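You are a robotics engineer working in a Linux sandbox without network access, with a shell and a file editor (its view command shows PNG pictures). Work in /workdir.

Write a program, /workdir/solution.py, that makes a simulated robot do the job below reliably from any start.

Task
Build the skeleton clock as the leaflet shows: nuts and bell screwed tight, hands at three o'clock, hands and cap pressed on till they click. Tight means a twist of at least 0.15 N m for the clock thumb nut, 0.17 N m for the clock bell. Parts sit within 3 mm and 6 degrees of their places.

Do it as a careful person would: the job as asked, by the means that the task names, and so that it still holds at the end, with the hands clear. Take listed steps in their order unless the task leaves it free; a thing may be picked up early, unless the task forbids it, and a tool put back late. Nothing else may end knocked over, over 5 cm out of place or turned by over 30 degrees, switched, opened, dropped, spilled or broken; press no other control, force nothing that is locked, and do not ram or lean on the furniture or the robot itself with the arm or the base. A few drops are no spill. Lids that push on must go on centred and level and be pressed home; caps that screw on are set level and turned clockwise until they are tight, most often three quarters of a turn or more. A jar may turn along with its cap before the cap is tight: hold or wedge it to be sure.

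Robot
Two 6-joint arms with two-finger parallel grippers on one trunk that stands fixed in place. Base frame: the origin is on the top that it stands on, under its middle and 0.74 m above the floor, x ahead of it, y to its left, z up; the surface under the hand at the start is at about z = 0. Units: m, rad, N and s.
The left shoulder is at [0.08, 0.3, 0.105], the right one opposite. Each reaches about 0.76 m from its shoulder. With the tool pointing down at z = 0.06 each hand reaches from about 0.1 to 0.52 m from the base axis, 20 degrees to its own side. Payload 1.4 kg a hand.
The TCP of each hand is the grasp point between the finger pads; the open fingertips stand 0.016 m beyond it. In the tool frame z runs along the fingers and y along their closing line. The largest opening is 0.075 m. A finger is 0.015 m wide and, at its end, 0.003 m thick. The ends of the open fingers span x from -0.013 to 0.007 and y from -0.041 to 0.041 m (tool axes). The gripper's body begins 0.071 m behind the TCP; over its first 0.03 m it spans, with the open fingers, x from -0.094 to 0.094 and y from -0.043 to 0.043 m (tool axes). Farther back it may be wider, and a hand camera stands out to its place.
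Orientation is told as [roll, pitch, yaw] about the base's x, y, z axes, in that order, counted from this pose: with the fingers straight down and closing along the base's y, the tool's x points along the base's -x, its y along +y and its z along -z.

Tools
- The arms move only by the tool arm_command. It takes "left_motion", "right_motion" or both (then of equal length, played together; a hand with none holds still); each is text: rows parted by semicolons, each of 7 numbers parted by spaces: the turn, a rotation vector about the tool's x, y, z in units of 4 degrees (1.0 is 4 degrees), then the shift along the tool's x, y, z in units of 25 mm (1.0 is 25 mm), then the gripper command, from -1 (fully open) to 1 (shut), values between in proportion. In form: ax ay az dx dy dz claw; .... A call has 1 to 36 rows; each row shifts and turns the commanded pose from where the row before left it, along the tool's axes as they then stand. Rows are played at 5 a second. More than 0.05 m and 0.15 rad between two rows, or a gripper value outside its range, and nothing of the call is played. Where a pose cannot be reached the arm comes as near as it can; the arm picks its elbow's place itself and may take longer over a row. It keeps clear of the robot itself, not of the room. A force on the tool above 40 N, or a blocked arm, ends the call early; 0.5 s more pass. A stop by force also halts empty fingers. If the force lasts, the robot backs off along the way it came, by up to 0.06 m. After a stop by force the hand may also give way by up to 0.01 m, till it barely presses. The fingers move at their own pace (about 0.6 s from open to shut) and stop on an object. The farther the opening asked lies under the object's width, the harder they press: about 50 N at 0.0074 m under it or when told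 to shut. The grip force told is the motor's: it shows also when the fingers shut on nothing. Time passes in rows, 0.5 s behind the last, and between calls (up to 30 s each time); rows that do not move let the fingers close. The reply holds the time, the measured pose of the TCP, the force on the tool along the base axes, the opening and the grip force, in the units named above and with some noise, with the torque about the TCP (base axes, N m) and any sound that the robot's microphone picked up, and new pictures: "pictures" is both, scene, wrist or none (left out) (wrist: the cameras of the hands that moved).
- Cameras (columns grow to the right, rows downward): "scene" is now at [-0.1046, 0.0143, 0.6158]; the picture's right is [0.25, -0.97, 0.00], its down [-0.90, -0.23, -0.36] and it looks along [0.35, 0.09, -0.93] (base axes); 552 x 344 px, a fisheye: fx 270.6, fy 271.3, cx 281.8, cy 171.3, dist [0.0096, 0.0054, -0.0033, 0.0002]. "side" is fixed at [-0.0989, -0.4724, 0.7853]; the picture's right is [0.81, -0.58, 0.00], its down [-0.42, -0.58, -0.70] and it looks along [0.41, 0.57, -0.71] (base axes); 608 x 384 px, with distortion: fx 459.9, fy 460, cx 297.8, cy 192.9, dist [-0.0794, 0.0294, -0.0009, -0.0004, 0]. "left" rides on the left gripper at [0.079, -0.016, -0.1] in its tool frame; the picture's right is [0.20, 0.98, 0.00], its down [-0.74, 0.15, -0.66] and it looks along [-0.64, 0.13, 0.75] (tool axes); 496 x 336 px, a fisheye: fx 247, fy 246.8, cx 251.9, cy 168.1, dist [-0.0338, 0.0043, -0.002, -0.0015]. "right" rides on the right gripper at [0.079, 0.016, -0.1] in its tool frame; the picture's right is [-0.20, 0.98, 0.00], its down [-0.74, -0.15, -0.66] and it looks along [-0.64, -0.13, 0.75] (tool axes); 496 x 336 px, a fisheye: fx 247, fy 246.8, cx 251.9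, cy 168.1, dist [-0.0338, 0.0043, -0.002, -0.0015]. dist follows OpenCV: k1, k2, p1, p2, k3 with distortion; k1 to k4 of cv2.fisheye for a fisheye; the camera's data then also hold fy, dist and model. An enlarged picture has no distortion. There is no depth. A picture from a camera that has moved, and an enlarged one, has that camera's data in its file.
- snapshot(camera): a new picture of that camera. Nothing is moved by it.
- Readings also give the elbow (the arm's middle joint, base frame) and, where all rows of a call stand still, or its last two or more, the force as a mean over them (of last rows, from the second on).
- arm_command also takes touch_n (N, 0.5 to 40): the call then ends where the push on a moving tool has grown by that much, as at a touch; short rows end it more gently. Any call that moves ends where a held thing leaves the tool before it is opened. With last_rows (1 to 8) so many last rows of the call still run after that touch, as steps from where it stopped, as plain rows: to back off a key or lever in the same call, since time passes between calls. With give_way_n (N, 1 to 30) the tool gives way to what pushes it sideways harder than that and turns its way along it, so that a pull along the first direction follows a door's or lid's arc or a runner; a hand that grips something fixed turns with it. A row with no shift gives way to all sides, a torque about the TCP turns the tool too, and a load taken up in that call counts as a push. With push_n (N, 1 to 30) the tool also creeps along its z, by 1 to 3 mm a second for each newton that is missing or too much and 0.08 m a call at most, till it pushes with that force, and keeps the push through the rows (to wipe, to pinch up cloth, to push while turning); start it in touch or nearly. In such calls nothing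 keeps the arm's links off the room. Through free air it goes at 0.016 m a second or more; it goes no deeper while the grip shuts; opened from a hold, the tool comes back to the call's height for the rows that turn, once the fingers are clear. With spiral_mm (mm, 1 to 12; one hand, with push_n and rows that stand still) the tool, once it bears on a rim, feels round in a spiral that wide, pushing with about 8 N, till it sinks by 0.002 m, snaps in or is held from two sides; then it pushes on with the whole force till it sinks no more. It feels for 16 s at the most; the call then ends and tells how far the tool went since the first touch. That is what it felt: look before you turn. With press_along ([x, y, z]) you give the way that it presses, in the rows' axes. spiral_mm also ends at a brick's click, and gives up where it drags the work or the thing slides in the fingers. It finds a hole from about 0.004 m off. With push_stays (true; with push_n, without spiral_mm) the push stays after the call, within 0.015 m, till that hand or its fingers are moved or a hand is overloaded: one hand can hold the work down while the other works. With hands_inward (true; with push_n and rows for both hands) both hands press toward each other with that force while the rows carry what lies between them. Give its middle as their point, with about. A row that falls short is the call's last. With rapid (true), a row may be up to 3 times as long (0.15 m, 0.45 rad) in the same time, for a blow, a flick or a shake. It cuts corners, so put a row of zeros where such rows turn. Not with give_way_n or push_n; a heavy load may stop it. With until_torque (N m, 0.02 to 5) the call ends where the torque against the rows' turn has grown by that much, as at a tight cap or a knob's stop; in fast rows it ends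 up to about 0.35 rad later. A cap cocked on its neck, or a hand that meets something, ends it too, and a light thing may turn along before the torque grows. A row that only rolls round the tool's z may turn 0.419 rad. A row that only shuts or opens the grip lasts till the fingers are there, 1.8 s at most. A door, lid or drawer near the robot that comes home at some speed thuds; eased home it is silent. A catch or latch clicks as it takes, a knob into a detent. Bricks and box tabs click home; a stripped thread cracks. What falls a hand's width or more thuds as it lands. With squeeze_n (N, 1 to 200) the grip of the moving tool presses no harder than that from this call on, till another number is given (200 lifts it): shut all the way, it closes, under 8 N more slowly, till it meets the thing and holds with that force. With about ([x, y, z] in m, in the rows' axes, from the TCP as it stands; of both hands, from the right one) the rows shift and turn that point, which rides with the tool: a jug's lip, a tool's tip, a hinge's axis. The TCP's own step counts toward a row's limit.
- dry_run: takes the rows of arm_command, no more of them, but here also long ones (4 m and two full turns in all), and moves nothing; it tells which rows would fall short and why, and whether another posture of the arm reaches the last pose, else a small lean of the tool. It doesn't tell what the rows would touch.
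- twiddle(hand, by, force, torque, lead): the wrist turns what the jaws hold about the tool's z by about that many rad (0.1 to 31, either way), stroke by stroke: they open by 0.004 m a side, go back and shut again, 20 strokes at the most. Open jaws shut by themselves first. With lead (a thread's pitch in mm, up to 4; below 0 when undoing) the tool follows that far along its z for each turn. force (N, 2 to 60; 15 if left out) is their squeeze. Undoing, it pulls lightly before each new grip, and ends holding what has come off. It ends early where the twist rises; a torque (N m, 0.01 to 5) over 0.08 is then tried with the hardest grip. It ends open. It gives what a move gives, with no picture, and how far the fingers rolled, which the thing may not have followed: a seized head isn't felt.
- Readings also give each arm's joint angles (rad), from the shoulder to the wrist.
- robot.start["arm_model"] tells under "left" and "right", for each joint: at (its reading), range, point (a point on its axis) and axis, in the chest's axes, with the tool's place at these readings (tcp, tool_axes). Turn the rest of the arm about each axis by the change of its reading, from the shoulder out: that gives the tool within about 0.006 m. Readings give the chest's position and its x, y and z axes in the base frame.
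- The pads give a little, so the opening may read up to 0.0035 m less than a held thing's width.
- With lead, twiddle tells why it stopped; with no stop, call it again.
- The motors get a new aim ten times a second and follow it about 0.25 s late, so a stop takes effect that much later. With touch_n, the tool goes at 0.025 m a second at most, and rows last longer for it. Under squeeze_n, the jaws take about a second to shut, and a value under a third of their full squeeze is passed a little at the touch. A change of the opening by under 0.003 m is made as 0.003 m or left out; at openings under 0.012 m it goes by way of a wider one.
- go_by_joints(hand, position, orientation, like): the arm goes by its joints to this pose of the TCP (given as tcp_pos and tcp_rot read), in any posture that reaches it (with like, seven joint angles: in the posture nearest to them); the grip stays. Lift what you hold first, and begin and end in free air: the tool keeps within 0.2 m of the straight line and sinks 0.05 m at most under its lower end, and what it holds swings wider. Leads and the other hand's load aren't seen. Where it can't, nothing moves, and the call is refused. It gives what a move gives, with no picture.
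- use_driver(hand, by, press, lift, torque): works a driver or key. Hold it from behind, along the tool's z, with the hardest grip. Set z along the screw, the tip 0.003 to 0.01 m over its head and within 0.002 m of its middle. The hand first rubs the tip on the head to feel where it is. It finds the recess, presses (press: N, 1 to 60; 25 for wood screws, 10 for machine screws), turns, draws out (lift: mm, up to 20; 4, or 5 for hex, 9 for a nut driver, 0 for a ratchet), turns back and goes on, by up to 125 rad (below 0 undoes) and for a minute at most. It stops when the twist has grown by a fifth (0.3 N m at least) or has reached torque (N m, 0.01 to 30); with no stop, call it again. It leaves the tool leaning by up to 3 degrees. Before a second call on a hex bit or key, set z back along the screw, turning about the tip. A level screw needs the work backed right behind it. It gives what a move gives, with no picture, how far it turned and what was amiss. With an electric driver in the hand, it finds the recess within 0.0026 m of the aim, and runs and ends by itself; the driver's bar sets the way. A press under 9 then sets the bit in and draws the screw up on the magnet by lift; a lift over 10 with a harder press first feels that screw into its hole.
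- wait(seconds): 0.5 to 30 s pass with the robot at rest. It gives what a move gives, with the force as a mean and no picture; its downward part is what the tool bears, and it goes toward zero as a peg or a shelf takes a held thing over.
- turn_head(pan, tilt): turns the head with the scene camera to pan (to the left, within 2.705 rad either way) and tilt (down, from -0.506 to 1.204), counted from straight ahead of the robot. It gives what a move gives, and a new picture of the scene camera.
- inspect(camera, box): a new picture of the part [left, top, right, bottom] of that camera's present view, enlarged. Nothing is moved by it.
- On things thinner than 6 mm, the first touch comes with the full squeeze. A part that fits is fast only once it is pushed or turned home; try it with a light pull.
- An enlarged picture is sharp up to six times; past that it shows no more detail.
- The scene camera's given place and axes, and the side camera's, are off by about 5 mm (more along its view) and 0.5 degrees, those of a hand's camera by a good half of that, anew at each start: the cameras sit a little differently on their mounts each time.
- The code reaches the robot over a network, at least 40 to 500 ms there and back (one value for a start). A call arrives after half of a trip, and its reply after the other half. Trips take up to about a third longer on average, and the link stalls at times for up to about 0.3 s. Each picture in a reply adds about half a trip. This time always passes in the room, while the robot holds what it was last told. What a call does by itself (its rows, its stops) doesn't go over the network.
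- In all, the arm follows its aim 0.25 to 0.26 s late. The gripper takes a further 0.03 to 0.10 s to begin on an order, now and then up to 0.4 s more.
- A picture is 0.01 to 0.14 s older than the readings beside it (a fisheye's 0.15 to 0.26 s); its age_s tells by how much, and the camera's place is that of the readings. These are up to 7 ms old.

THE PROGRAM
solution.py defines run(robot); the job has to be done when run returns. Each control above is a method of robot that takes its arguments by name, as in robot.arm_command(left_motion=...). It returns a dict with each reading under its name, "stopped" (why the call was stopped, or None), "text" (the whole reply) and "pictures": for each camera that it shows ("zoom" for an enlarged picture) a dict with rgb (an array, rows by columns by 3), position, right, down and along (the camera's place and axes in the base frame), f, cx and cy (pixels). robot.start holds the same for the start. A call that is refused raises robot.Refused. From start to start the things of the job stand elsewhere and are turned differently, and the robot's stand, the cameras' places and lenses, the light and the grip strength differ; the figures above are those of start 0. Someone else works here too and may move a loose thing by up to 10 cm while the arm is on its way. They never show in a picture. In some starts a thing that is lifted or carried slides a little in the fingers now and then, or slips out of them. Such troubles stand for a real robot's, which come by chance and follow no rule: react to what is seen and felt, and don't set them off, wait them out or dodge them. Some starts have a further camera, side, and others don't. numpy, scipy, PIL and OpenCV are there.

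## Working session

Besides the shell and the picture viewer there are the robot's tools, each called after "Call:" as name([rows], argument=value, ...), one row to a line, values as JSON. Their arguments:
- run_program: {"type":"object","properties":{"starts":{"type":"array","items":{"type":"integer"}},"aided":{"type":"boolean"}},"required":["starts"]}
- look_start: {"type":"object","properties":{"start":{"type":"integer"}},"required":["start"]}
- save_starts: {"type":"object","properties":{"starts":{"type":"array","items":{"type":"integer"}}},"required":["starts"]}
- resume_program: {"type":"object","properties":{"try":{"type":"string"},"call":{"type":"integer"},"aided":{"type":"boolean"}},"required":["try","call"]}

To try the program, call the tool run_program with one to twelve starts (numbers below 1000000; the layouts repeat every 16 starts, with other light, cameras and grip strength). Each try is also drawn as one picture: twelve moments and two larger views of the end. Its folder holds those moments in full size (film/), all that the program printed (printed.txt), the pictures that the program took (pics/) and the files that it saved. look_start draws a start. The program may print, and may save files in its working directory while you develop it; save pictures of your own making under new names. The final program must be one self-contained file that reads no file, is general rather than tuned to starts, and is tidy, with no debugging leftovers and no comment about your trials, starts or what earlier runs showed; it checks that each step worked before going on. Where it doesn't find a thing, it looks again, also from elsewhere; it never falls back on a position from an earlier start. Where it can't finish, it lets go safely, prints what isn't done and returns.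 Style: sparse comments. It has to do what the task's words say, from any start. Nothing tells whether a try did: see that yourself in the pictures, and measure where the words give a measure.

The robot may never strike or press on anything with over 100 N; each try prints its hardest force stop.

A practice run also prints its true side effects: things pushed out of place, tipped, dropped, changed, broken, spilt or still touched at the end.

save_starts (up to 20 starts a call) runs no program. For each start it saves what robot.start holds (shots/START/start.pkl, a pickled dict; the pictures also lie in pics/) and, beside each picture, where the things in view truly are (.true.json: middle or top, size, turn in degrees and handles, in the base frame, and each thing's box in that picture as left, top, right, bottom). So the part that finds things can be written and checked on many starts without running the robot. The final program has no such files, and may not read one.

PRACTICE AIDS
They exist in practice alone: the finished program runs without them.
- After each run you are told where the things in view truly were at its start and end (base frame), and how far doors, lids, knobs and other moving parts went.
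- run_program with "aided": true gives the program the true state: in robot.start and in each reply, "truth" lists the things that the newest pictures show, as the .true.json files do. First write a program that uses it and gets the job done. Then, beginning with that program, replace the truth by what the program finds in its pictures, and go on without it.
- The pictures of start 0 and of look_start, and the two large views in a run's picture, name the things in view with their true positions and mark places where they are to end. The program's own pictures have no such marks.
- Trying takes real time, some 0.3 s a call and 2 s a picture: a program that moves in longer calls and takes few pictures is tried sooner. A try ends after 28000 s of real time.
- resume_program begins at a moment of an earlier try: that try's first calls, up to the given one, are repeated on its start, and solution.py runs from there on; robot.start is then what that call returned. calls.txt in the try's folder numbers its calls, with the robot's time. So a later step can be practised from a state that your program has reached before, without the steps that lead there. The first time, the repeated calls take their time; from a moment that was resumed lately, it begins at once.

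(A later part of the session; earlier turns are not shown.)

```bash
cd /workdir; cat src/e_arm.py
```

```text
# ---------------------------------------------------------------- arms

def shot_pose(shot):
    return axes_pose(1000 * np.array(shot['position']), shot['right'], shot['down'], shot['along'])


def enlarge(robot, camera, lens, spot, radius):
    """An enlarged shot of a ball around spot, which is given in the fisheye camera's axes."""
    off = np.hypot(spot[0], spot[1]) + 1e-9
    angle = np.arctan2(off, spot[2])
    angle *= 1 + sum(k * angle ** (2 * i + 2) for i, k in enumerate(lens['dist']))
    middle = np.array([lens['cx'], lens['cy']]) + lens['f'] * angle * spot[:2] / off
    size = np.array(lens['rgb'].shape[1::-1])
    half = int(np.clip(lens['f'] * np.arctan2(radius, norm(spot)), size[0] / 12, size[1] / 2))
    x, y = (int(k) for k in np.clip(middle, half, size - half))
    return robot.inspect(camera=camera, box=[x - half, y - half, x + half, y + half])['pictures']['zoom']


class Arm:
    """One arm with its hand camera. Poses are true ones: the readings, corrected by what the camera has shown."""
    JOINTS = [0, 1, 3, 4, 5, 6]
    DOUBT = np.r_[.015, .02, .03, .05, .05, .03, .005, .015, .02, .01, 3, 3, 3, .006, .006, .006]

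    def __init__(self, robot, side):
        self.robot, self.side = robot, side
        start = robot.start
        model, chest = start['arm_model'][side], 1000 * np.array(start['chest position'])
        self.zero, self.limits, points, axes = (np.array(model[k])[self.JOINTS] for k in ('at', 'range', 'point', 'axis'))
        self.points, self.axes = 1000 * points + chest, axes / norm(axes, axis=1)[:, None]
        self.rest = axes_pose(1000 * np.array(model['tcp']) + chest, *model['tool_axes'])
        self.errors = np.zeros(len(self.DOUBT))
        self.claw, self.grey, self.clicked, self.fingertips = -1., None, False, (-1., None)
        self.take(start)
        self.aim = self.reading
        self.lens = start['pictures'][side]
        self.mount = inv(self.reading) @ shot_pose(self.lens)

    def take(self, reply):
        def get(name):
            return np.array(reply[f'{self.side}_{name}'])

        roll, pitch, yaw = get('tcp_rot')
        self.reply, self.q, self.gap = reply, get('joint angles')[self.JOINTS], 1000 * float(get('finger_gap'))
        self.force = np.array(reply.get(f'{self.side}_mean force', get('contact_force')))
        self.torque = get('wrist_torque')
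        self.clicked |= any(sound in str(reply.get('heard')) for sound in ('snap', 'click'))
        self.note(at(*1000 * get('tcp_pos'), yaw) @ pose(turn=(0, pitch, 0)) @ pose(turn=(roll, 0, 0)) @ DOWN)
        return reply

    def note(self, reading):
        self.reading = reading
        self.q = self.solve(reading, self.q, true=False, margin=-.1)[0]

    def chain(self, q):
        M, points, axes = np.eye(4), np.zeros((6, 3)), np.zeros((6, 3))
        for i, angle in enumerate(q - self.zero):
            points[i], axes[i] = M[:3, :3] @ self.points[i] + M[:3, 3], M[:3, :3] @ self.axes[i]
            joint = pose(turn=self.axes[i] * angle)
            joint[:3, 3] = self.points[i] - joint[:3, :3] @ self.points[i]
            M = M @ joint
        return M @ self.rest, points, axes

    def true_chain(self, q):
        """The chain with the joints' offsets and their sag under the hand's weight."""
        M, points, axes = self.chain(q)
        lever = (M[:3, 3] + 3 * points[5]) / 4 - points[1:5]
        load = (axes[1:5, 1] * lever[:, 0] - axes[1:5, 0] * lever[:, 1]) / 300
        return self.chain(q + self.errors[:6] + np.r_[0, self.errors[6:10] * load, 0])

    def solve(self, goal, q=None, true=True, margin=.04, stiff=200.):
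        """The joint readings that come nearest to goal and the miss; stiff weighs a radian in mm."""
        low, high = self.limits[:, 0] + margin, self.limits[:, 1] - margin
        if q is None:
            bearing = self.bearing(goal[:3, 3])
            q = np.array([-bearing, .4, 1.3, 1.2, np.pi / 2, wrap(heading_of(goal) - bearing)])
        q = np.clip(q, low, high)
        for _ in range(30):
            M, points, axes = self.true_chain(q) if true else self.chain(q)
            miss = np.r_[goal[:3, 3] - M[:3, 3], stiff * turn_of(goal @ inv(M))]
            slopes = np.vstack([np.cross(axes, M[:3, 3] - points).T, stiff * axes.T])
            pull = slopes.T @ miss
            slopes[:, (q <= low) & (pull < 0) | (q >= high) & (pull > 0)] = 0
            change = np.linalg.solve(slopes.T @ slopes + 4 * np.eye(6), slopes.T @ miss)
            q = np.clip(q + change / max(1, abs(change).max() / .4), low, high)
            if abs(change).max() < 5e-5:
                break
        return q, norm(miss)

    def bearing(self, point):
        return np.arctan2(point[1] - self.points[0, 1], point[0] - self.points[0, 0])

    def radius(self, point):
        return norm(np.asarray(point)[:2] - self.points[0, :2])

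    @property
    def tool(self):
        return self.true_chain(self.q)[0]

    @property
    def eye(self):
        """The camera's pose in tool axes."""
        return self.mount @ pose(self.errors[10:13], self.errors[13:])

    def look(self, point, radius, screens=()):
        spot = carry(inv(self.tool @ self.eye), point)
        shot = enlarge(self.robot, self.side, self.lens, spot, radius)
        self.note(shot_pose(shot) @ inv(self.mount))
        tool = self.tool
        picture = Picture(shot, tool @ self.eye, [(Gripper(self.gap), tool), *screens])
        if self.grey is not None:
            picture.grey = self.grey
        return picture

    def row(self, step=np.eye(4)):
        return ' '.join(f'{k:.4f}' for k in np.r_[turn_of(step) / deg(4), step[:3, 3] / 25, self.claw])

    def send(self, rows, **options):
        """Plays the rows; gives the reason if they were stopped."""
        for i in range(0, len(rows), 36):
            motion = {f'{self.side}_motion': '; '.join(rows[i:i + 36])}
            try:
                reply = self.take(self.robot.arm_command(**motion, **options))
            except self.robot.Refused as refusal:
                raise Trouble(f'a move was refused: {refusal}')
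            stopped = reply['stopped'] or 'out of reach' in reply['text'] and 'a pose is out of reach'
            if stopped:
                if 'left the tool' in stopped:
                    self.take(self.robot.wait(seconds=1.5))
                self.aim = self.reading
                return stopped
        return None

    def rows(self, poses, pace, swing=.13):
        steps = [inv(A) @ B for A, B in zip(poses, poses[1:])]
        costs = np.cumsum([0] + [max(norm(s[:3, 3]) / pace, norm(turn_of(s)) / swing, 1e-6) for s in steps])
        rows, last = [], poses[0]
        for cost in np.linspace(0, costs[-1], int(np.ceil(costs[-1])) + 1)[1:]:
            i = min(np.searchsorted(costs, cost), len(steps)) - 1
            share = (cost - costs[i]) / (costs[i + 1] - costs[i])
            now = poses[i] @ pose(share * steps[i][:3, 3], share * turn_of(steps[i]))
            rows.append(self.row(inv(last) @ now))
            last = now
        return rows

    def follow(self, *legs, pace=40., fine=True, **options):
        """Goes through each leg's joint readings; a fine move keeps the motors' aim as far ahead as it now is."""
        first = last = self.reading if fine else self.aim
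        rows = []
        for leg in filter(len, legs):
            poses = [last] + [self.chain(q)[0] for q in leg]
            rows += self.rows(poses, pace) + [self.row()]
            last = poses[-1]
        self.aim = self.aim @ inv(first) @ last
        return self.send(rows + [self.row()] * (1 if pace < 20 else 4), **options)

    def move(self, *goals, **options):
        """Straight on through the goals."""
        path = [self.q]
        for goal in goals:
            q, miss = self.solve(goal, path[-1], margin=.005)
            if miss > 2:
                raise Trouble('a pose is out of reach')
            path.append(q)
        return self.follow(path[1:], **options)

    def approach(self, goal):
        """Comes down to goal with every joint moving one set way, so that their friction always leaves the same error."""
        q, miss = self.solve(goal, self.q, margin=.005)
        if miss > 2:
            raise Trouble('a pose is out of reach')
        self.follow([np.clip(q + (.02, -.022, -.028, .025, .028, .035), *self.limits.T)], [q], pace=5)

    def settle(self, goal, within=.7, tries=3):
        for _ in range(tries):
            miss = twist(inv(self.tool) @ goal)
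            if norm(miss[:3]) < within and norm(miss[3:]) < within / 100:
                break
            self.move(goal, pace=15)

    def feel(self, goal, force=8., within=1.2):
        """Goes slowly to goal, unless something is in the way; gives the way that is left."""
        way = goal[:3, 3] - self.tool[:3, 3]
        left, stalls = norm(way), 0
        way = way / left
        while left > within and stalls < 2:
            stopped = self.move(goal, pace=5, touch_n=force)
            before, left = left, (goal[:3, 3] - self.tool[:3, 3]) @ way
            stalls += (1 + bool(stopped)) * (left > before - .8)
        return left

    def relax(self):
        """Takes the strain out of the arm."""
        step, self.aim = inv(self.aim) @ self.reading, self.reading
        if norm(step[:3, 3]) > 1.5:
            self.send([self.row(step)])

    def column(self, start, q, height):
        """Joint readings on the way straight up from start, leaning only where the arm has to."""
        path = [q]
        rise = height - carry(start, (0, 0, TIP))[2]
        for by in np.linspace(0, rise, int(max(rise, 0) / 15) + 2)[1:] if rise > 1 else ():
            path.append(self.solve(raised(start, by), path[-1], stiff=15.)[0])
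        return path

    def route(self, goal, rise, drop, tuck=None):
        """Up till the fingertips are at rise, across (if asked, drawn in to the radius tuck) and down from drop."""
        up, down = self.column(self.tool, self.q, rise), self.column(goal, self.solve(goal)[0], drop)[::-1]
        stops = [up[-1], down[0]]
        if tuck:
            inward = -np.sign(self.points[0, 1])
            ways = [inward * min(inward * self.bearing(self.chain(q)[0][:3, 3]), 1.2) for q in stops]
            stops[1:1] = [self.solve(self.posture(way, tuck, max(rise, drop)), stiff=15.)[0] for way in ways]
        across = [q for a, b in zip(stops, stops[1:]) for q in np.linspace(a, b, int(abs(a - b).max() / .05) + 2)[1:]]
        return up[1:], across, down[1:]

    def elbow_room(self, q, cloud=np.zeros((0, 3))):
        """How far the hand keeps from the robot's body, and the wrist from the head's mast and the cloud."""
        tool, points, axes = self.chain(q)
        foot = points[0] * (1, 1, 0)
        rods = ((foot, foot + 110 * UP, 48), (points[1], points[2], 16), (60 * UP, (-130, 0, 480), 18), (20 * UP, 21 * UP, 51))
        lines = np.vstack([np.linspace(a, b, 20) for a, b, _ in rods])
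        hand = Gripper(60).distance(carry(inv(tool), lines)) - np.repeat([rod[2] for rod in rods], 20)
        wrist = np.array([points[3], points[4], points[4] + 60 * axes[4]])
        return min(hand.min(), cdist(wrist, lines[40:60]).min() - 78, cdist(wrist, cloud[cloud[:, 2] > 60]).min(initial=99) - 42)

    def allows(self, path):
        """Whether the robot would follow these joint readings; near its own body it is asked."""
        if min(map(self.elbow_room, path)) > 25:
            return True
        poses = [self.aim] + [self.chain(q)[0] for q in path[::-(len(path) // 30 + 1)][::-1]]
        rows = '; '.join(self.row(inv(A) @ B) for A, B in zip(poses, poses[1:]))
        return 'every row is in reach' in self.robot.dry_run(**{f'{self.side}_motion': rows})['text']

    def posture(self, bearing, radius, height):
        return tool_at(carry(at(*self.points[0, :2], height, bearing), (radius, 0, 0)), bearing)

    def ease(self, cloud, *goals):
        """How comfortably the arm goes through the goals; below zero, it can't."""
        q, ease = None, 1.
        for goal in goals:
            if goal[2, 2] > -.4 or self.radius(goal[:3, 3]) > 740:
                return -1.
            q, miss = self.solve(goal, q, margin=.07)
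            if miss > .3:
                return -1.
            slack = np.minimum(q - self.limits[:, 0], self.limits[:, 1] - q).min()
            ease = min(ease, slack / .3, self.elbow_room(q, cloud) / 25, 2 - 1.8 * abs(q[4] - np.pi / 2))
        return ease

    def open(self, gap):
        self.claw = float(np.clip(1 - gap / 37.5, -1, 1))
        return self.send([self.row()] * 2)

    def shut(self, squeeze=200):
        self.claw = 1.
        return self.send([self.row()] * 3, squeeze_n=squeeze)

    def see_fingers(self):
        """Finds the middle between the open fingertips in the camera's axes."""
        self.take(self.robot.wait(seconds=1))
        self.mount = inv(self.reading) @ shot_pose(self.robot.snapshot(camera=self.side)['pictures'][self.side])
        picture, shape = self.look(carry(self.tool, (6, 0, 5)), 56), fingers_shape(self.gap)
        picture.camera, picture.screens = self.mount, []
        starts = best_places(picture, shape, [at(0, 0, z) for z in range(-10, 11, 2)], grid((0, 0), 10, .75), .75, 6, 2)
        fit = best_of(Fit(shape, M, [picture], (4, 4, 4, .005, .005, .005), 1) for _, M in starts)
        if fit.score > self.fingertips[0]:
            self.fingertips = fit.score, carry(inv(self.mount) @ fit.pose, (0, 0, TIP))

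    def adjust(self, sights, place):
        """Fits the arm's errors and the level thing's place to sights: joint readings and the thing's pose in the camera."""
        def misses(x):
            self.errors = x[4:] * self.DOUBT
            thing = place @ at(x[0], x[1], x[2], x[3] / 100)
            rows = [x[4:], x[:4] / (8, 8, .5, 3)]
            for q, seen in sights:
                tool = self.true_chain(q)[0]
                rows.append(twist(inv(tool) @ thing @ inv(seen) @ inv(self.eye)) / (.6, .6, .6, .003, .003, .003))
            rows.append((carry(self.eye, self.fingertips[1]) - (0, 0, TIP)) / .25)
            return np.concatenate(rows)

        x = least_squares(misses, np.r_[np.zeros(4), self.errors / self.DOUBT], loss='soft_l1', f_scale=3, max_nfev=25).x
        self.spread = np.sqrt(np.mean(misses(x)[len(x):] ** 2))
        return place @ at(x[0], x[1], x[2], x[3] / 100)
```

```bash
cd /workdir; cat src/f_bench.py
```

```text
# ---------------------------------------------------------------- the bench

SHEET = np.array([(.56 * z, y, z) for z in range(0, 270, 12) for y in range(-216, 217, 12)], float)
KITS = Shape().block(-122, 18, 440, 470, 0, 20).block(-110, 30, 470, 640, 0, 80)
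KITS.block(-105, -15, -500, -420, 0, 45).block(-130, 0, -590, -510, 0, 130)


def neighbours():
    """The other kits on the bench and their leaflets, as they stand round the clock's base."""
    sheets = [carry(M, SHEET) for M in (at(5, -669), at(365, -600, 0, np.pi), at(235, 795))]
    return np.vstack([KITS.skin(), *sheets]) - DECK * UP


class Bench:
    """What is known to stand on the bench, and moves that keep clear of it."""

    def __init__(self, robot):
        self.robot = robot
        self.left, self.right = Arm(robot, 'left'), Arm(robot, 'right')
        self.clock, self.base, self.leaflet = base_shape(), None, None
        self.things, self.fixed, self.ghosts, self.kits, self.cramped = [], [], [], neighbours(), 0

    def idle(self, arm):
        """The other arm, and where it waits while this one works."""
        other, bearing = (self.right, .1) if arm is self.left else (self.left, .9)
        return other, other.posture(bearing, 190, 165)

    def cloud(self, arm, but=None, now=False):
        """Points on everything that the arm's hand must not touch, with the other arm as it is now or parked."""
        other, parked = self.idle(arm)
        body = Shape().rod(48, 0, 50).rod(105, 130, 450, *(other.tool if now else parked)[:2, 3])
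        body.rod(40, 0, 60, *arm.points[0, :2]).rod(45, 0, 140, *other.points[0, :2])
        things = [carry(thing.place, thing.part.skin) for thing in self.things if thing is not but and thing.sure]
        kits = carry(self.base, self.kits)
        if but is not None and self.cramped:
            kits = kits[norm(kits - but.middle, axis=1) > but.part.radius + 30 * self.cramped]
        return np.vstack([body.skin(), carry(self.leaflet, SHEET), carry(self.base, self.clock.skin()), kits, *things])

    @staticmethod
    def room(tool, gap, cloud, load=None):
        """How far the hand, and a load given as points in tool axes, keep from the cloud and the top."""
        gripper = Gripper(gap)
        near = carry(inv(tool), cloud)
        near = near[(abs(near - (0, 0, -100)) < (130, 130, 180)).all(1)]
        room = min(gripper.distance(near).min(initial=50), gripper.lowest(tool))
        return room if load is None else min(room, cKDTree(load).query(near, distance_upper_bound=50)[0].min(initial=50))

    def go(self, arm, goal, load=None, but=None, then=()):
        """Takes the hand to goal by the first way that has room enough; then are poses that have to follow."""
        cloud, ways = self.cloud(arm, but, True), []
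        hang = 0 if load is None else max(carry(goal, UP * TIP)[2] - carry(goal, load)[:, 2].min(), 0)
        onward = [arm.solve(M)[0] for M in then]
        for rise, drop, tuck in ((75, 75, None), (75, 130, None), (130, 75, None), (130, 130, None), (135, 135, 300), (130, 75, 280), (75, 130, 280),
                                 (150, 150, 200), (75, 75, 260), (130, 0, 240), (0, 130, 240), (0, 0, None)):
            legs = arm.route(goal, rise + hang, drop + hang, tuck)
            path = [arm.q, *sum(legs, [])]
            rooms = [min(self.room(arm.true_chain(q)[0], arm.gap, cloud, load), arm.elbow_room(q, cloud) + 10) for q in path]
            steps = np.arange(len(rooms))
            want = np.minimum(np.minimum(rooms[0] + 2 * steps, rooms[-1] + 2 * steps[::-1]) - 3, 15)
            lack = (want - rooms).max()
            if lack <= 0 and arm.allows(path + onward):
                break
            if 0 < lack < 12:
                ways.append((lack, legs, path))
        else:
            legs = next((legs for _, legs, path in sorted(ways, key=lambda way: way[0]) if arm.allows(path + onward)), None)
            if legs is None:
                raise Trouble('there is no clear way')
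        stopped = arm.follow(*legs, fine=False)
        if stopped:
            print('   STOP', (rise, drop, tuck), round(lack, 1), 'q', arm.q.round(2), 'elbow', arm.elbow_room(arm.q).round(), 'tip', carry(arm.tool, TIP * UP).round(), 'goal', arm.solve(goal)[0].round(2), 'least', round(min(map(arm.elbow_room, path))), [arm.reply[arm.side + '_elbow']])  #DBG
            raise Trouble(stopped)

    def goes(self, *args, **options):
        try:
            self.go(*args, **options)
        except Trouble as trouble:
            print('   no go:', trouble)  #DBG
            return False
        return True

    def use(self, arm):
        """Parks the other arm."""
        other, parked = self.idle(arm)
        if apart(other.tool, parked) > 30:
            self.go(other, parked)

    def viewpoints(self, arm, point):
        """Poses from which point is seen from well above and clear of the fingers, each from another side."""
        cloud = self.cloud(arm)
        for turn in (0, .8, -.8, 1.5, -1.5):
            for aside, (height, lean) in product((0, .45, -.45), ((140, .1), (140, .25), (130, .45), (105, -.05), (75, -.35))):
                tool = tool_at((0, 0, height), arm.bearing(point) + turn, lean)
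                camera = tool @ arm.eye
                ray = camera[:3, :3] @ (aside, -.36, 1)
                goal = at(*(point - camera[:3, 3] - ray * (point[2] - camera[2, 3]) / ray[2])[:2]) @ tool
                if arm.radius(goal[:3, 3]) > 160 and self.room(goal, arm.gap, cloud) > 20 and arm.ease(cloud, goal) > .2:
                    yield goal
                    break

    def view(self, arm, point, radius, skip=0):
        self.use(arm)
        for goal in islice(self.viewpoints(arm, point), skip, None):
            if self.goes(arm, goal):
                return arm.look(point, radius)
        return None

    def overlook(self):
        """Finds the base, the leaflet and the front plate with the head's camera."""
        lens = self.robot.turn_head(pan=.2, tilt=.85)['pictures']['scene']

        def find(shape, middle, span, z, radius, step, turn):
            shot = enlarge(self.robot, 'scene', lens, carry(inv(shot_pose(lens)), middle), radius)
            picture = Picture(shot, shot_pose(shot))
            stances = [at(0, 0, z, yaw) for yaw in np.arange(-turn, turn + .01, .07)]
            places = best_places(picture, shape, stances, grid(middle, span, step), step, 4, 2.5 * step)
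            fits = [Fit(shape, M, [picture], (10, 10, 3, .003, .003, .05), step) for _, M in places]
            return max(fits, key=lambda fit: fit.score)

        base = find(self.clock, (320, 150, 25), (90, 170), DECK, 260, 5, .42)
        leaflet = find(leaflet_shape(), carry(base.pose, (250, 0, 100)), (70, 160), 0, 330, 8, .14)
        plate = find(PLATE.shape, carry(base.pose, (90, -180, 0)), (100, 100), 12, 220, 5, .42)
        self.base, self.leaflet = level(base.pose, DECK), level(leaflet.pose, 0)
        self.things.append(Thing(PLATE, level(plate.pose, 12), plate.score))
        return base.score, leaflet.score, plate.score

    def calibrate(self, arm, shape, place):
        """Learns the arm's errors from views of a big level thing; gives that thing's place."""
        self.use(arm)
        arm.see_fingers()
        sights, cloud = [], self.cloud(arm)
        for x, y, turn, lean in ((0, 0, 0, .1), (0, 0, 1.1, 0), (-10, 20, -1.6, 0), (30, 0, -.8, .45), (-40, 0, .6, -.25),
                                 (-10, 40, -.9, -.1), (50, 10, .7, .3), (0, -40, 1.5, .1), (-30, -20, -.3, .3)):
            heading = arm.bearing(place[:3, 3])
            goal = tool_at(carry(at(*place[:2, 3], 140, heading), (x, y, 0)), heading + turn, lean)
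            goal = arm.true_chain(arm.solve(goal, stiff=15., margin=.08)[0])[0]
            if self.room(goal, arm.gap, cloud) < 18 or arm.ease(cloud, goal) < 0 or not self.goes(arm, goal):
                continue
            if arm.fingertips[0] < .87:
                arm.see_fingers()
            picture = arm.look(carry(place, (10, 0, 0)), 135)
            starts = [place]
            if len(sights) < 3:
                spots = grid(place[:2, 3], 45, 3)
                stances = [at(0, 0, place[2, 3] + z, yaw_of(place) + a) for a in (-.06, 0, .06) for z in (-10, 0, 10)]
                starts += [M for _, M in best_places(picture, shape, stances, spots, 3, 3)]
            loose = (15, 15, 15, .08, .08, .08)
            fit = max((Fit(shape, M, [picture], loose, 5) for M in starts), key=lambda fit: fit.score)
            fit = Fit(shape, fit.pose, [picture], loose, 1)
            if fit.score > .5:
                sights.append((arm.q, inv(picture.camera) @ fit.pose))
                place = arm.adjust(sights, place)
        if len(sights) < 4:
            raise Trouble(f'the {arm.side} camera does not make out the kit')
        return place

    def cells(self, arm):
        """The spots round the base that are this arm's to search, ring by ring."""
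        spots = []
        for ring, radius in enumerate(range(125, 680, 103)):
            for bearing in np.linspace(-2.2, 2.2, int(4.4 * radius / 115) + 2)[::(-1) ** ring]:
                spot = carry(at(*arm.points[0, :2], 15, bearing), (radius, 0, 0))
                u, v, _ = carry(inv(self.base), spot)
                behind, aside, _ = carry(inv(self.leaflet), spot)
                taken = abs(v) < 40 and -40 < u < 130 or behind > 20 and abs(aside) < 190 or v < -430 or v > 440 and -90 < u < 20
                if arm is self.nearer(spot) and not taken and np.hypot(u, v) < 500 and -30 < spot[0] < 700 and norm(spot[:2]) > 50:
                    spots.append(spot)
        return spots

    def nearer(self, point):
        return min(self.left, self.right, key=lambda arm: arm.radius(point))

    def floors(self, points):
        """Which points are over the open bench, clear of the leaflets and the other kits, and which over the clock."""
        u, v, _ = carry(inv(self.base), points).T
        behind, aside, up = carry(inv(self.leaflet), points).T
        zones = [(-88, -81, 165, 81), (-130, 435, 25, 900), (-900, 560, 900, 900), (-110, -900, -5, -420),
                 (-900, -900, 900, -470), (220, -900, 900, -390)]
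        inside = [(a < u) & (u < c) & (b < v) & (v < d) for a, b, c, d in zones]
        return ~np.any(inside, 0) & ((behind < .56 * up - 4) | (abs(aside) > 225)) & (points[:, 0] > -70), inside[0]

    def tiles(self, spots, skip=0):
        """Pictures of the spots, each of which is 15 mm over the floor that it is meant for."""
        for spot in spots:
            picture = self.view(self.nearer(spot), spot, 110, skip)
            if picture:
                yield spot, picture

    def notice(self, tiles, parts, tipped):
        """Adds what the tiles show of these parts to the known things."""
        for part, (spot, picture) in product(parts, tiles):
            spots = disc(spot, 90, 2.5) + (spot[2] - 15) * UP
            for thing in sightings(picture, part, spots[self.floors(spots + 10 * UP)[int(spot[2] > 20)]], 2.5, tipped):
                if not any(map(thing.resembles, self.ghosts)):
                    self.things.append(thing)
        self.things = [thing for thing in sift(self.fixed + self.things) if thing not in self.fixed]

    def loose(self, part, sure=True):
        return sorted((thing for thing in self.things if thing.part is part and thing.sure == sure), key=lambda thing: -thing.score)

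    def forget(self, thing):
        self.things = [other for other in self.things if other is not thing]

    def examine(self, thing):
        """Looks at a doubtful thing from several sides; gives it as it truly lies, if it is there."""
        part, arm = thing.part, self.nearer(thing.middle)
        self.use(arm)
        goals = (goal for goal in self.viewpoints(arm, thing.middle) if self.goes(arm, goal))
        pictures = [arm.look(thing.middle, part.reach + 30) for _ in islice(goals, 3)]
        spots = disc(thing.middle, 20, 1.5) + max(thing.heights.min() - 4, 0) * UP
        guesses = [seen for picture, tipped in product(pictures[:2], (False, True))
                   for seen in sightings(picture, part, spots, 1.5, tipped)[:3]]
        seen = agreed(part, [thing] + guesses, pictures) if pictures else None
        for picture in pictures:  #DBG
            dbg('examine', picture, part, type('F', (), dict(pose=seen.place, score=seen.score, count=0)), thing.place)  #DBG
        self.forget(thing)
        if not seen or seen.score < .56 or any(map(seen.resembles, self.fixed + self.loose(part))):
            self.ghosts.append(thing)
            return None
        if part is DIAL:
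            seen.place = twelve_ahead(pictures[0], seen.place)
        self.things = sift(self.things + [seen])
        return seen

    def confirm(self, part, least):
        """Examines the likeliest doubtful sightings of a part till one holds good."""
        return any(self.examine(thing) for thing in self.loose(part, False)[:3] if thing.score > least and thing in self.things)

    def search(self, part, spots, skip=0):
        """Looks at the spots till one more such part is surely seen."""
        for tile, tipped in ((tile, tipped) for tile in self.tiles(spots, skip) for tipped in (False, True)):
            self.notice([tile], [part], tipped)
            if self.confirm(part, .62):
                return True
        return self.confirm(part, .48)

    def seek(self, part, middle):
        """Looks round a spot, on the bench and on the clock, for a part that has moved or fallen."""
        spots = [(middle[0] + r * np.cos(way), middle[1] + r * np.sin(way), 15) for r, n in ((0, 1), (85, 5)) for way in circle(n)]
        if apart(at(*middle), self.base @ at(40, 0)) < 200:
            tops = (25, 45, 72)[:1 + (len(self.fixed) > 1) + (len(self.fixed) > 9)]
            spots[1:1] = [carry(level(self.base, top), (u, 0, 15)) for top, u in product(tops, (-15, 95))]
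        self.ghosts = []
        return self.search(part, np.array(spots))

    def survey(self):
        """Calibrates both arms and looks over the whole bench."""
        self.overlook()
        plate, before = self.things[0], self.base
        self.base = self.calibrate(self.left, self.clock, before)
        self.leaflet, plate.place = (self.base @ inv(before) @ M for M in (self.leaflet, plate.place))
        pictures = list(filter(None, (self.view(self.left, carry(self.leaflet, (15, y, 25)), 130) for y in (190, -190))))
        fit = max((Fit(leaflet_shape(), self.leaflet, pictures, (12, 12, 1, .01, .02, .04), 4, start=self.leaflet @ at(*spot))
                   for spot in grid((0, 0), 10, 10)), key=lambda fit: fit.score)
        if fit.score > .6:
            self.leaflet = level(fit.pose, 0)
        picture = self.view(self.left, plate.middle, 140)
        if picture:
            plate.place = level(Fit(PLATE.shape, plate.place, [picture], (10, 10, 3, .01, .01, .05), 5).pose)
        tiles = []
        for arm in self.left, self.right:
            if arm is self.right:
                self.calibrate(arm, PLATE.shape, plate.place)
            seen = list(self.tiles(self.cells(arm)))
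            arm.grey = np.median([picture.grey for _, picture in seen], 0)
            for _, picture in seen:
                picture.grey = arm.grey
            tiles += seen
        self.notice(tiles, LOOSE, False)
        for thing in self.things:
            thing.sure |= thing.score > .7 and tilt_of(thing.place) < .06
        for tipped, part in product((False, True), LOOSE):
            if tipped and len(self.loose(part)) < part.count:
                self.notice(tiles, [part], True)
            while len(self.loose(part)) < part.count and self.confirm(part, .5):
                pass
        self.things = [thing for thing in self.things if thing.sure]
```

```bash
cd /workdir; cat src/g_hands.py
```

```text
# ---------------------------------------------------------------- picking and placing

LEANS = (.1, .25, -.05, .4, -.2, .55, -.4, .7, -.6, .85, -.8, -.95, 1.)
WAYS = circle(24)


def backed(tool, by):
    return tool @ at(0, 0, -by)


def turned_like(M, other):
    """M, turned about its own z to be nearest to the other."""
    R = M[:3, :3].T @ other[:3, :3]
    return M @ at(0, 0, 0, np.arctan2(R[1, 0] - R[0, 1], R[0, 0] + R[1, 1]))


def clearance(tool, thing):
    """How far the tool has to draw back for its fingertips to be higher than the thing."""
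    return max(thing.heights.max() - Gripper(0).lowest_finger(tool), 0) / max(-tool[2, 2], .5)


class Grip:
    """A way to hold a part by a waist; grasp is the TCP's pose in the part's axes."""

    def __init__(self, part, waist, grasp, worth=1.):
        self.part, self.waist, self.grasp, self.worth, self.merit = part, waist, grasp, worth, None

    def restings(self, spot, liking):
        """The best ways to leave the part on a spot, as (worth, goals); the more upright it ends there, the better."""
        part, yaw = self.part, heading_of(self.grasp)
        x, _, z = (at(0, 0, 0, -yaw) @ self.grasp)[:3, 2]
        rests, leans = part.topples(yaw), wrap(np.arctan2(x, -z) - TILTS)
        worths = np.exp(-1.2 * abs(rests) - .8 * abs(wrap(TILTS - rests))) * (1 - .2 * abs(leans - .1))
        worths *= (abs(leans) < 1) & (rests == np.roll(rests, 1)) & (rests == np.roll(rests, -1))

        def goals(tilt):
            M = part.standing(pose(turn=(0, tilt, 0)) @ at(0, 0, -part.height / 2, -yaw))
            drop = max(1 - Gripper(self.waist.width + 8).lowest_finger(M @ self.grasp), 0)
            for way in WAYS:
                goal = at(*spot[:2], drop, way) @ M
                yield goal, liking(goal) * np.exp(-drop / 8)

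        return [(self.worth * worths[i], self, partial(goals, TILTS[i])) for i in np.argsort(-worths)[:5] if worths[i]]

    def seatings(self, seat):
        """The same for its seat, on which a round part may be turned any way."""
        turns = [0] if self.part.keyed else WAYS - heading_of(self.grasp)
        return [(self.worth * (1 - .2 * abs(np.arccos(-self.grasp[2, 2]) - .1)), self, lambda: ((seat @ at(0, 0, 0, turn), 1) for turn in turns))]


def grips(thing, waists):
    """All ways in which the fingers fit round these waists of a thing and keep over what it lies on."""
    part, found, bottom = thing.part, [], thing.heights.min()
    first = np.arctan2(thing.place[2, 1], thing.place[2, 0]) if np.sin(tilt_of(thing.place)) > .05 else 0
    floor = max(bottom - 4, .5) if part is PLATE else bottom + 1.5
    for (rank, waist), yaw in product(enumerate(waists), (np.pi / 2, -np.pi / 2) if part is PLATE else first + WAYS):
        x, y, z = (thing.place @ at(0, 0, 0, yaw))[2, :3]
        for lean in LEANS if abs(y) < .3 else ():
            tool = thing.place @ waist.grasp(yaw, lean + np.arctan2(-x, z))
            lift = max(floor - Gripper(waist.width + 12).lowest_finger(tool), 0)
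            grasp = inv(thing.place) @ raised(tool, lift)
            own = carry(inv(grasp), part.points)
            if lift < 5 and all(Gripper(waist.width + by).finger_distance(own).min() > .9 for by in (3, 12)):
                found.append(Grip(part, waist, grasp, .8 ** rank * (1 - .2 * abs(lean - .1) - .5 * abs(y) - .04 * lift)))
    return found


class Handler(Bench):
    """Finds, picks up and sets down parts. While a part is held, hold is its pose in tool axes."""
    holder = held = hold = width = None
    barred = ()

    def find(self, part):
        """The nearest loose part of that kind; if none is known, the bench is searched again."""
        for skip, arm in product((0, 1, 2), (self.left, self.right)):
            if self.loose(part) or self.confirm(part, .5):
                break
            print(f'Searching for the {part.name}.')
            self.ghosts = []
            self.search(part, self.cells(arm), skip)
        if not self.loose(part):
            raise Lost(f'the {part.name} is not to be found')
        return min(self.loose(part), key=lambda thing: self.left.radius(thing.middle) + 500 * (thing.score < .65))

    def locate(self, arm, thing, span):
        """Looks closely at a thing and corrects its place; tells whether it is there."""
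        part, before = thing.part, thing.place
        picture = arm.look(thing.middle, part.reach + span + 6)
        loose = part.doubt(span, 4, .08)
        fits = [Fit(part.shape, before, [picture], loose, 2)]
        if span > 5 or fits[0].score < .6:
            stances = [at(0, 0, z) @ at(*-before[:2, 3]) @ before for z in range(-9, 10, 3)]
            for _, M in best_places(picture, part.rough, stances, grid(before[:2, 3], max(span, 8), 1.5), 1.5, 5, 4):
                fits.append(Fit(part.shape, M, [picture], loose, 1.5))
        fit = max(fits, key=lambda fit: rating(picture, part, fit) * min(fit.count / 60, 1) - .002 * (fit.pose - before)[2, 3] ** 2)
        if tilt_of(fit.pose) < .05:
            fit = Fit(part.shape, level(fit.pose), [picture], part.doubt(2, 3, .004), .7)
        dbg('locate', picture, part, fit, before)  #DBG
        if max(rating(picture, part, fit), fit.score - .1) < (.36 if norm((fit.pose - before)[:3, 3]) < 3.5 else .5):
            return False
        place = twelve_ahead(picture, fit.pose) if part is DIAL else fit.pose
        thing.place, thing.eye = place if part.keyed else turned_like(place, before), picture.camera[:3, 3]
        self.things = [other for other in self.things if other is thing or other.part is PLATE
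                       or norm(other.middle - thing.middle) > min(part.radius, 12) + min(other.part.radius, 12) - 4]
        return True

    def merit(self, arm, tool, start, gap, cloud):
        """How good it is to come straight from start to tool: 1 at best, not above 0 if it can't be done."""
        heading = wrap(heading_of(tool) - arm.bearing(tool[:3, 3]))
        if -tool[2, 2] < .45 or Gripper(gap).lowest(tool) < 4 or abs(heading) > 2.3:
            return -1.
        ease = arm.ease(cloud, tool, start)
        room = min(self.room(M, gap, cloud) for M in (start, (start + tool) / 2, tool)) if ease > 0 else 0
        return -1. if room < 1 else min(ease, room / 5) * (1 - .04 * abs(heading))

    def plan(self, arm, thing, options, rise):
        """The best (merit, grip, goal) among the options for taking the thing to a goal from rise above it."""
        cloud, known, best = self.cloud(arm, thing), {}, (0., None, None)
        for worth, grip, goals in sorted(options, key=lambda option: -option[0]):
            if best[0] > .85 * worth:
                break
            if grip.merit is None:
                tool = thing.place @ grip.grasp
                barred = any(apart(bar, tool) < 25 and norm(turn_of(inv(bar) @ tool)) < .4 for bar in self.barred)
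                grip.merit = 0 if barred else self.merit(arm, tool, backed(tool, clearance(tool, thing) + 12), grip.waist.width + 12, cloud)
            for goal, liking in goals() if grip.merit > .05 and worth * grip.merit > best[0] else ():
                tool = goal @ grip.grasp
                key = grip.waist, *np.round(tool[:3] * (12, 12, 12, .25)).ravel()
                if key not in known:
                    known[key] = self.merit(arm, tool, raised(tool, rise), grip.waist.width + 7, cloud)
                merit = worth * liking * (min(grip.merit, known[key]) + .1 * (grip.merit + known[key])) / 1.2
                if known[key] > .05 and merit > best[0]:
                    best = merit, grip, goal
        return best

    def pick(self, arm, thing, grip):
        """Takes the thing up; if it is not as planned, notes what was seen and gives up."""
        part, planned, grasp, width = thing.part, thing.place, grip.grasp, grip.waist.width
        clear = clearance(planned @ grasp, thing)
        print('pick', arm.side, part.name, thing.middle.round(), 'tilt %.0f' % np.degrees(tilt_of(planned)), 'waist', part.waists.index(grip.waist), 'lean %.2f' % -np.arcsin((planned @ grasp)[2, 0]), 'merit %.2f' % grip.merit)  #DBG
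        self.use(arm)
        arm.open(min(width + 13, 75))
        self.barred += planned @ grasp,
        self.go(arm, backed(planned @ grasp, clear + 22), then=[planned @ grasp], but=thing)
        for span, back in (20, clear + 6), (4, clear + 3):
            if not self.locate(arm, thing, span):
                self.forget(thing)
                self.seek(part, thing.middle)
                raise Trouble(f'the {part.name} is not where it was')
            if norm(turn_of(inv(planned) @ thing.place)) > .15 or apart(planned, thing.place) > 15:
                self.examine(thing)
                raise Trouble(f'the {part.name} lies otherwise than it seemed')
            arm.settle(backed(thing.place @ grasp, back), 1.)
        if arm.feel(thing.place @ grasp) > 2.5:
            st(arm, 'blocked')  #DBG
            arm.move(backed(arm.tool, clear + 10), pace=15)
            raise Trouble(f'something is in the way by the {part.name}')
        self.locate(arm, thing, 2)
        arm.settle(thing.place @ grasp, 1.5, 1)
        arm.shut()
        st(arm, 'shut')  #DBG
        if not -4 < arm.gap - width < 1.5:
            self.release(arm, width + 13, clear + 10)
            self.examine(thing)
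            raise Trouble(f'the fingers missed the {part.name}')
        self.forget(thing)
        self.holder, self.held, self.hold, self.width = arm, part, inv(arm.tool) @ thing.place, width
        self.hold[1, 3] -= carry(self.hold, UP * grip.waist.height)[1]
        self.barred, self.cramped = (), 0
        arm.follow(arm.column(arm.tool, arm.q, carry(arm.tool, TIP * UP)[2] + 30)[1:], pace=12)
        self.check_hold(arm, part)

    def check_hold(self, arm, part, picture=None):
        """Measures how the part sits in the fingers."""
        if arm.gap < self.width - 5:
            raise Trouble(f'the {part.name} has slipped from the fingers')
        guess = arm.tool @ self.hold
        picture = picture or arm.look(carry(guess, UP * part.height / 2), part.reach + 10)
        fit = Fit(part.shape, guess, [picture], part.doubt(1.5, 1.5, .02), 1.5)
        if fit.score < .6:
            pivot = arm.tool @ at(0, 0, TIP - 4)
            starts = [pivot @ pose((x, 0, z), (0, turn, 0)) @ inv(pivot) @ guess
                      for x, z, turn in product((-3, 0, 3), (-3, 0, 3, 6), (-.3, -.15, 0, .15, .3))]
            other = best_of(Fit(part.shape, M, [picture], part.doubt(2, 2, .08), 1.5) for M in starts)
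            fit = other if other.score > fit.score + .08 else fit
        dbg('hold', picture, part, fit, guess)  #DBG
        if fit.score > .4:
            ray, back = fit.pose[:3, 3] - picture.camera[:3, 3], (guess - fit.pose)[:3, 3]
            blur = (.02 + .25 * norm(ray) / picture.f) * norm(ray) / part.reach
            slide = .5 + norm(np.cross(back, ray)) / norm(ray)
            self.hold = inv(arm.tool) @ at(*ray * (back @ ray) / (ray @ ray) * blur ** 2 / (blur ** 2 + slide ** 2)) @ fit.pose

    def release(self, arm, gap, back):
        arm.relax()
        arm.open(min(gap, 75))
        self.holder = self.hold = None
        arm.follow([arm.solve(backed(arm.tool, by), arm.q, stiff=60.)[0] for by in np.linspace(0, back, 5)[1:]], pace=12)

    def let_go(self, arm, margin):
        thing = Thing(self.held, arm.tool @ self.hold)
        self.release(arm, self.width + 8, clearance(arm.tool, thing) + margin)
        return thing

    def recover(self):
        """After a failed try: stands a part that is still held on the bench, or looks for one that fell."""
        arm, part = self.holder, self.held
        if arm and arm.gap < self.width - 5:
            middle = carry(arm.tool @ self.hold, UP * part.height / 2)
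            arm.open(60)
            self.holder = self.hold = None
            self.seek(part, middle)
        elif arm:
            self.set_down(arm, part, islice(self.free_spots(arm, Thing(part, arm.tool @ self.hold)), 8))
        elif self.left.claw > .5:
            self.left.open(self.left.gap + 13)

    def bring(self, arm, part, goal, rise):
        """Carries the held part to rise above goal."""
        self.go(arm, raised(goal, rise) @ inv(self.hold), carry(self.hold, part.skin), then=[goal @ inv(self.hold)])
        self.check_hold(arm, part)

    def set_down(self, arm, part, spots, liking=lambda goal: 1.):
        """Leaves the held part, as upright as it can, on the first of the spots that will do; gives it as it then lies."""
        grip = Grip(part, Waist(self.width, 0), inv(self.hold))
        grip.merit = 1.
        for spot in spots:
            merit, _, goal = self.plan(arm, None, grip.restings(spot, liking), 15)
            if merit:
                break
        else:
            raise Trouble(f'there is no room to put the {part.name} down')
        print('put', goal[:3, 3].round(), 'tilt %.0f' % np.degrees(tilt_of(goal)), 'lean %.2f' % -np.arcsin((goal @ grip.grasp)[2, 0]), 'merit %.2f' % merit)  #DBG
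        upright = -self.hold[2, 2] > .6 and tilt_of(goal) < .05 and self.width == part.waist.width
        self.bring(arm, part, goal, 14)
        arm.feel(raised(goal, -4) @ inv(self.hold), 5)
        st(arm, 'set down')  #DBG
        thing = self.let_go(arm, 20)
        self.things.append(thing)
        if not (upright and self.locate(arm, thing, 8) or self.examine(thing)):
            self.seek(part, thing.middle)

    def free_spots(self, arm, thing):
        """Bare places on the bench that the arm and the left one reach, nearest to their liking first."""
        spots = grid((250, 150), (150, 400), 15)
        room = cKDTree(self.cloud(arm, thing)[:, :2]).query(spots[:, :2])[0] - max(thing.part.reach, 22)
        left, own = (np.array([some.radius(spot) for spot in spots]) for some in (self.left, arm))
        cost = np.maximum(abs(left - 290), abs(own - 290)) + .1 * norm(spots - self.base[:3, 3], axis=1) - 2 * np.minimum(room, 30)
        u, v, _ = carry(inv(self.base), spots).T
        cost[(abs(u - 40) < 140) & (abs(v - 245) < 160) | (abs(u - 85) < 115) & (abs(v + 170) < 70)] = np.inf
        cost[(room < 8) | (np.maximum(left, own) > 430) | (np.minimum(left, own) < 170)] = np.inf
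        while np.isfinite(cost.min()):
            spot = spots[cost.argmin()]
            cost[norm(spots - spot, axis=1) < 25] = np.inf
            yield spot

    def is_bare(self, arm, spot, thing):
        """Whether a look shows nothing on the spot, but maybe the thing itself."""
        radius = max(thing.part.reach + 8, 28)
        if norm((thing.middle - spot)[:2]) < radius + thing.part.reach + 15 and thing.heights.min() < 5:
            return True
        picture = self.view(arm, spot, radius + 25)
        if not picture:
            return False
        points = disc(spot, radius, 2)
        points = points[picture.inside(points) & ~Gripper(arm.gap + 4).hides(carry(inv(arm.tool), points), arm.eye[:3, 3])]
        r, g, b = (picture.colours(points) / picture.grey).T
        light = r + g + b
        odd = (abs(r - b) > .09 * light) | (abs(np.log(light / np.median(light))) > .55)
        print('   bare', spot, len(points), odd.mean().round(3))  #DBG
        return len(points) > radius ** 2 / 3 and odd.mean() < .01

    def stage(self, thing, seat):
        """Moves the thing to a bare spot, and there turns it nearer to how the left hand can take it to its seat."""
        part = thing.part

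        def liking(goal):
            bearing = self.left.bearing(goal[:3, 3])
            if np.sin(tilt_of(goal)) > .3:
                return .8 - .2 * np.cos(np.arctan2(goal[1, 2], goal[0, 2]) - bearing)
            return .65 + .35 * np.cos(yaw_of(inv(seat) @ goal) - bearing + self.left.bearing(seat[:3, 3])) if part.keyed else 1.

        for arm in sorted((self.left, self.right), key=lambda arm: arm.radius(thing.middle)):
            ways = grips(thing, part.waists)
            for spot in islice(self.free_spots(arm, thing), 8):
                merit, grip, _ = self.plan(arm, thing, [option for way in ways for option in way.restings(spot, liking)], 15)
                if merit and self.is_bare(arm, spot, thing):
                    self.pick(arm, thing, grip)
                    return self.set_down(arm, part, [spot], liking)
                ways = [way for way in ways if way.merit is None or way.merit > .05]
        self.barred, self.cramped = (), self.cramped + 1
        self.examine(thing)
        raise Trouble(f'there is no way to take the {part.name}')
```

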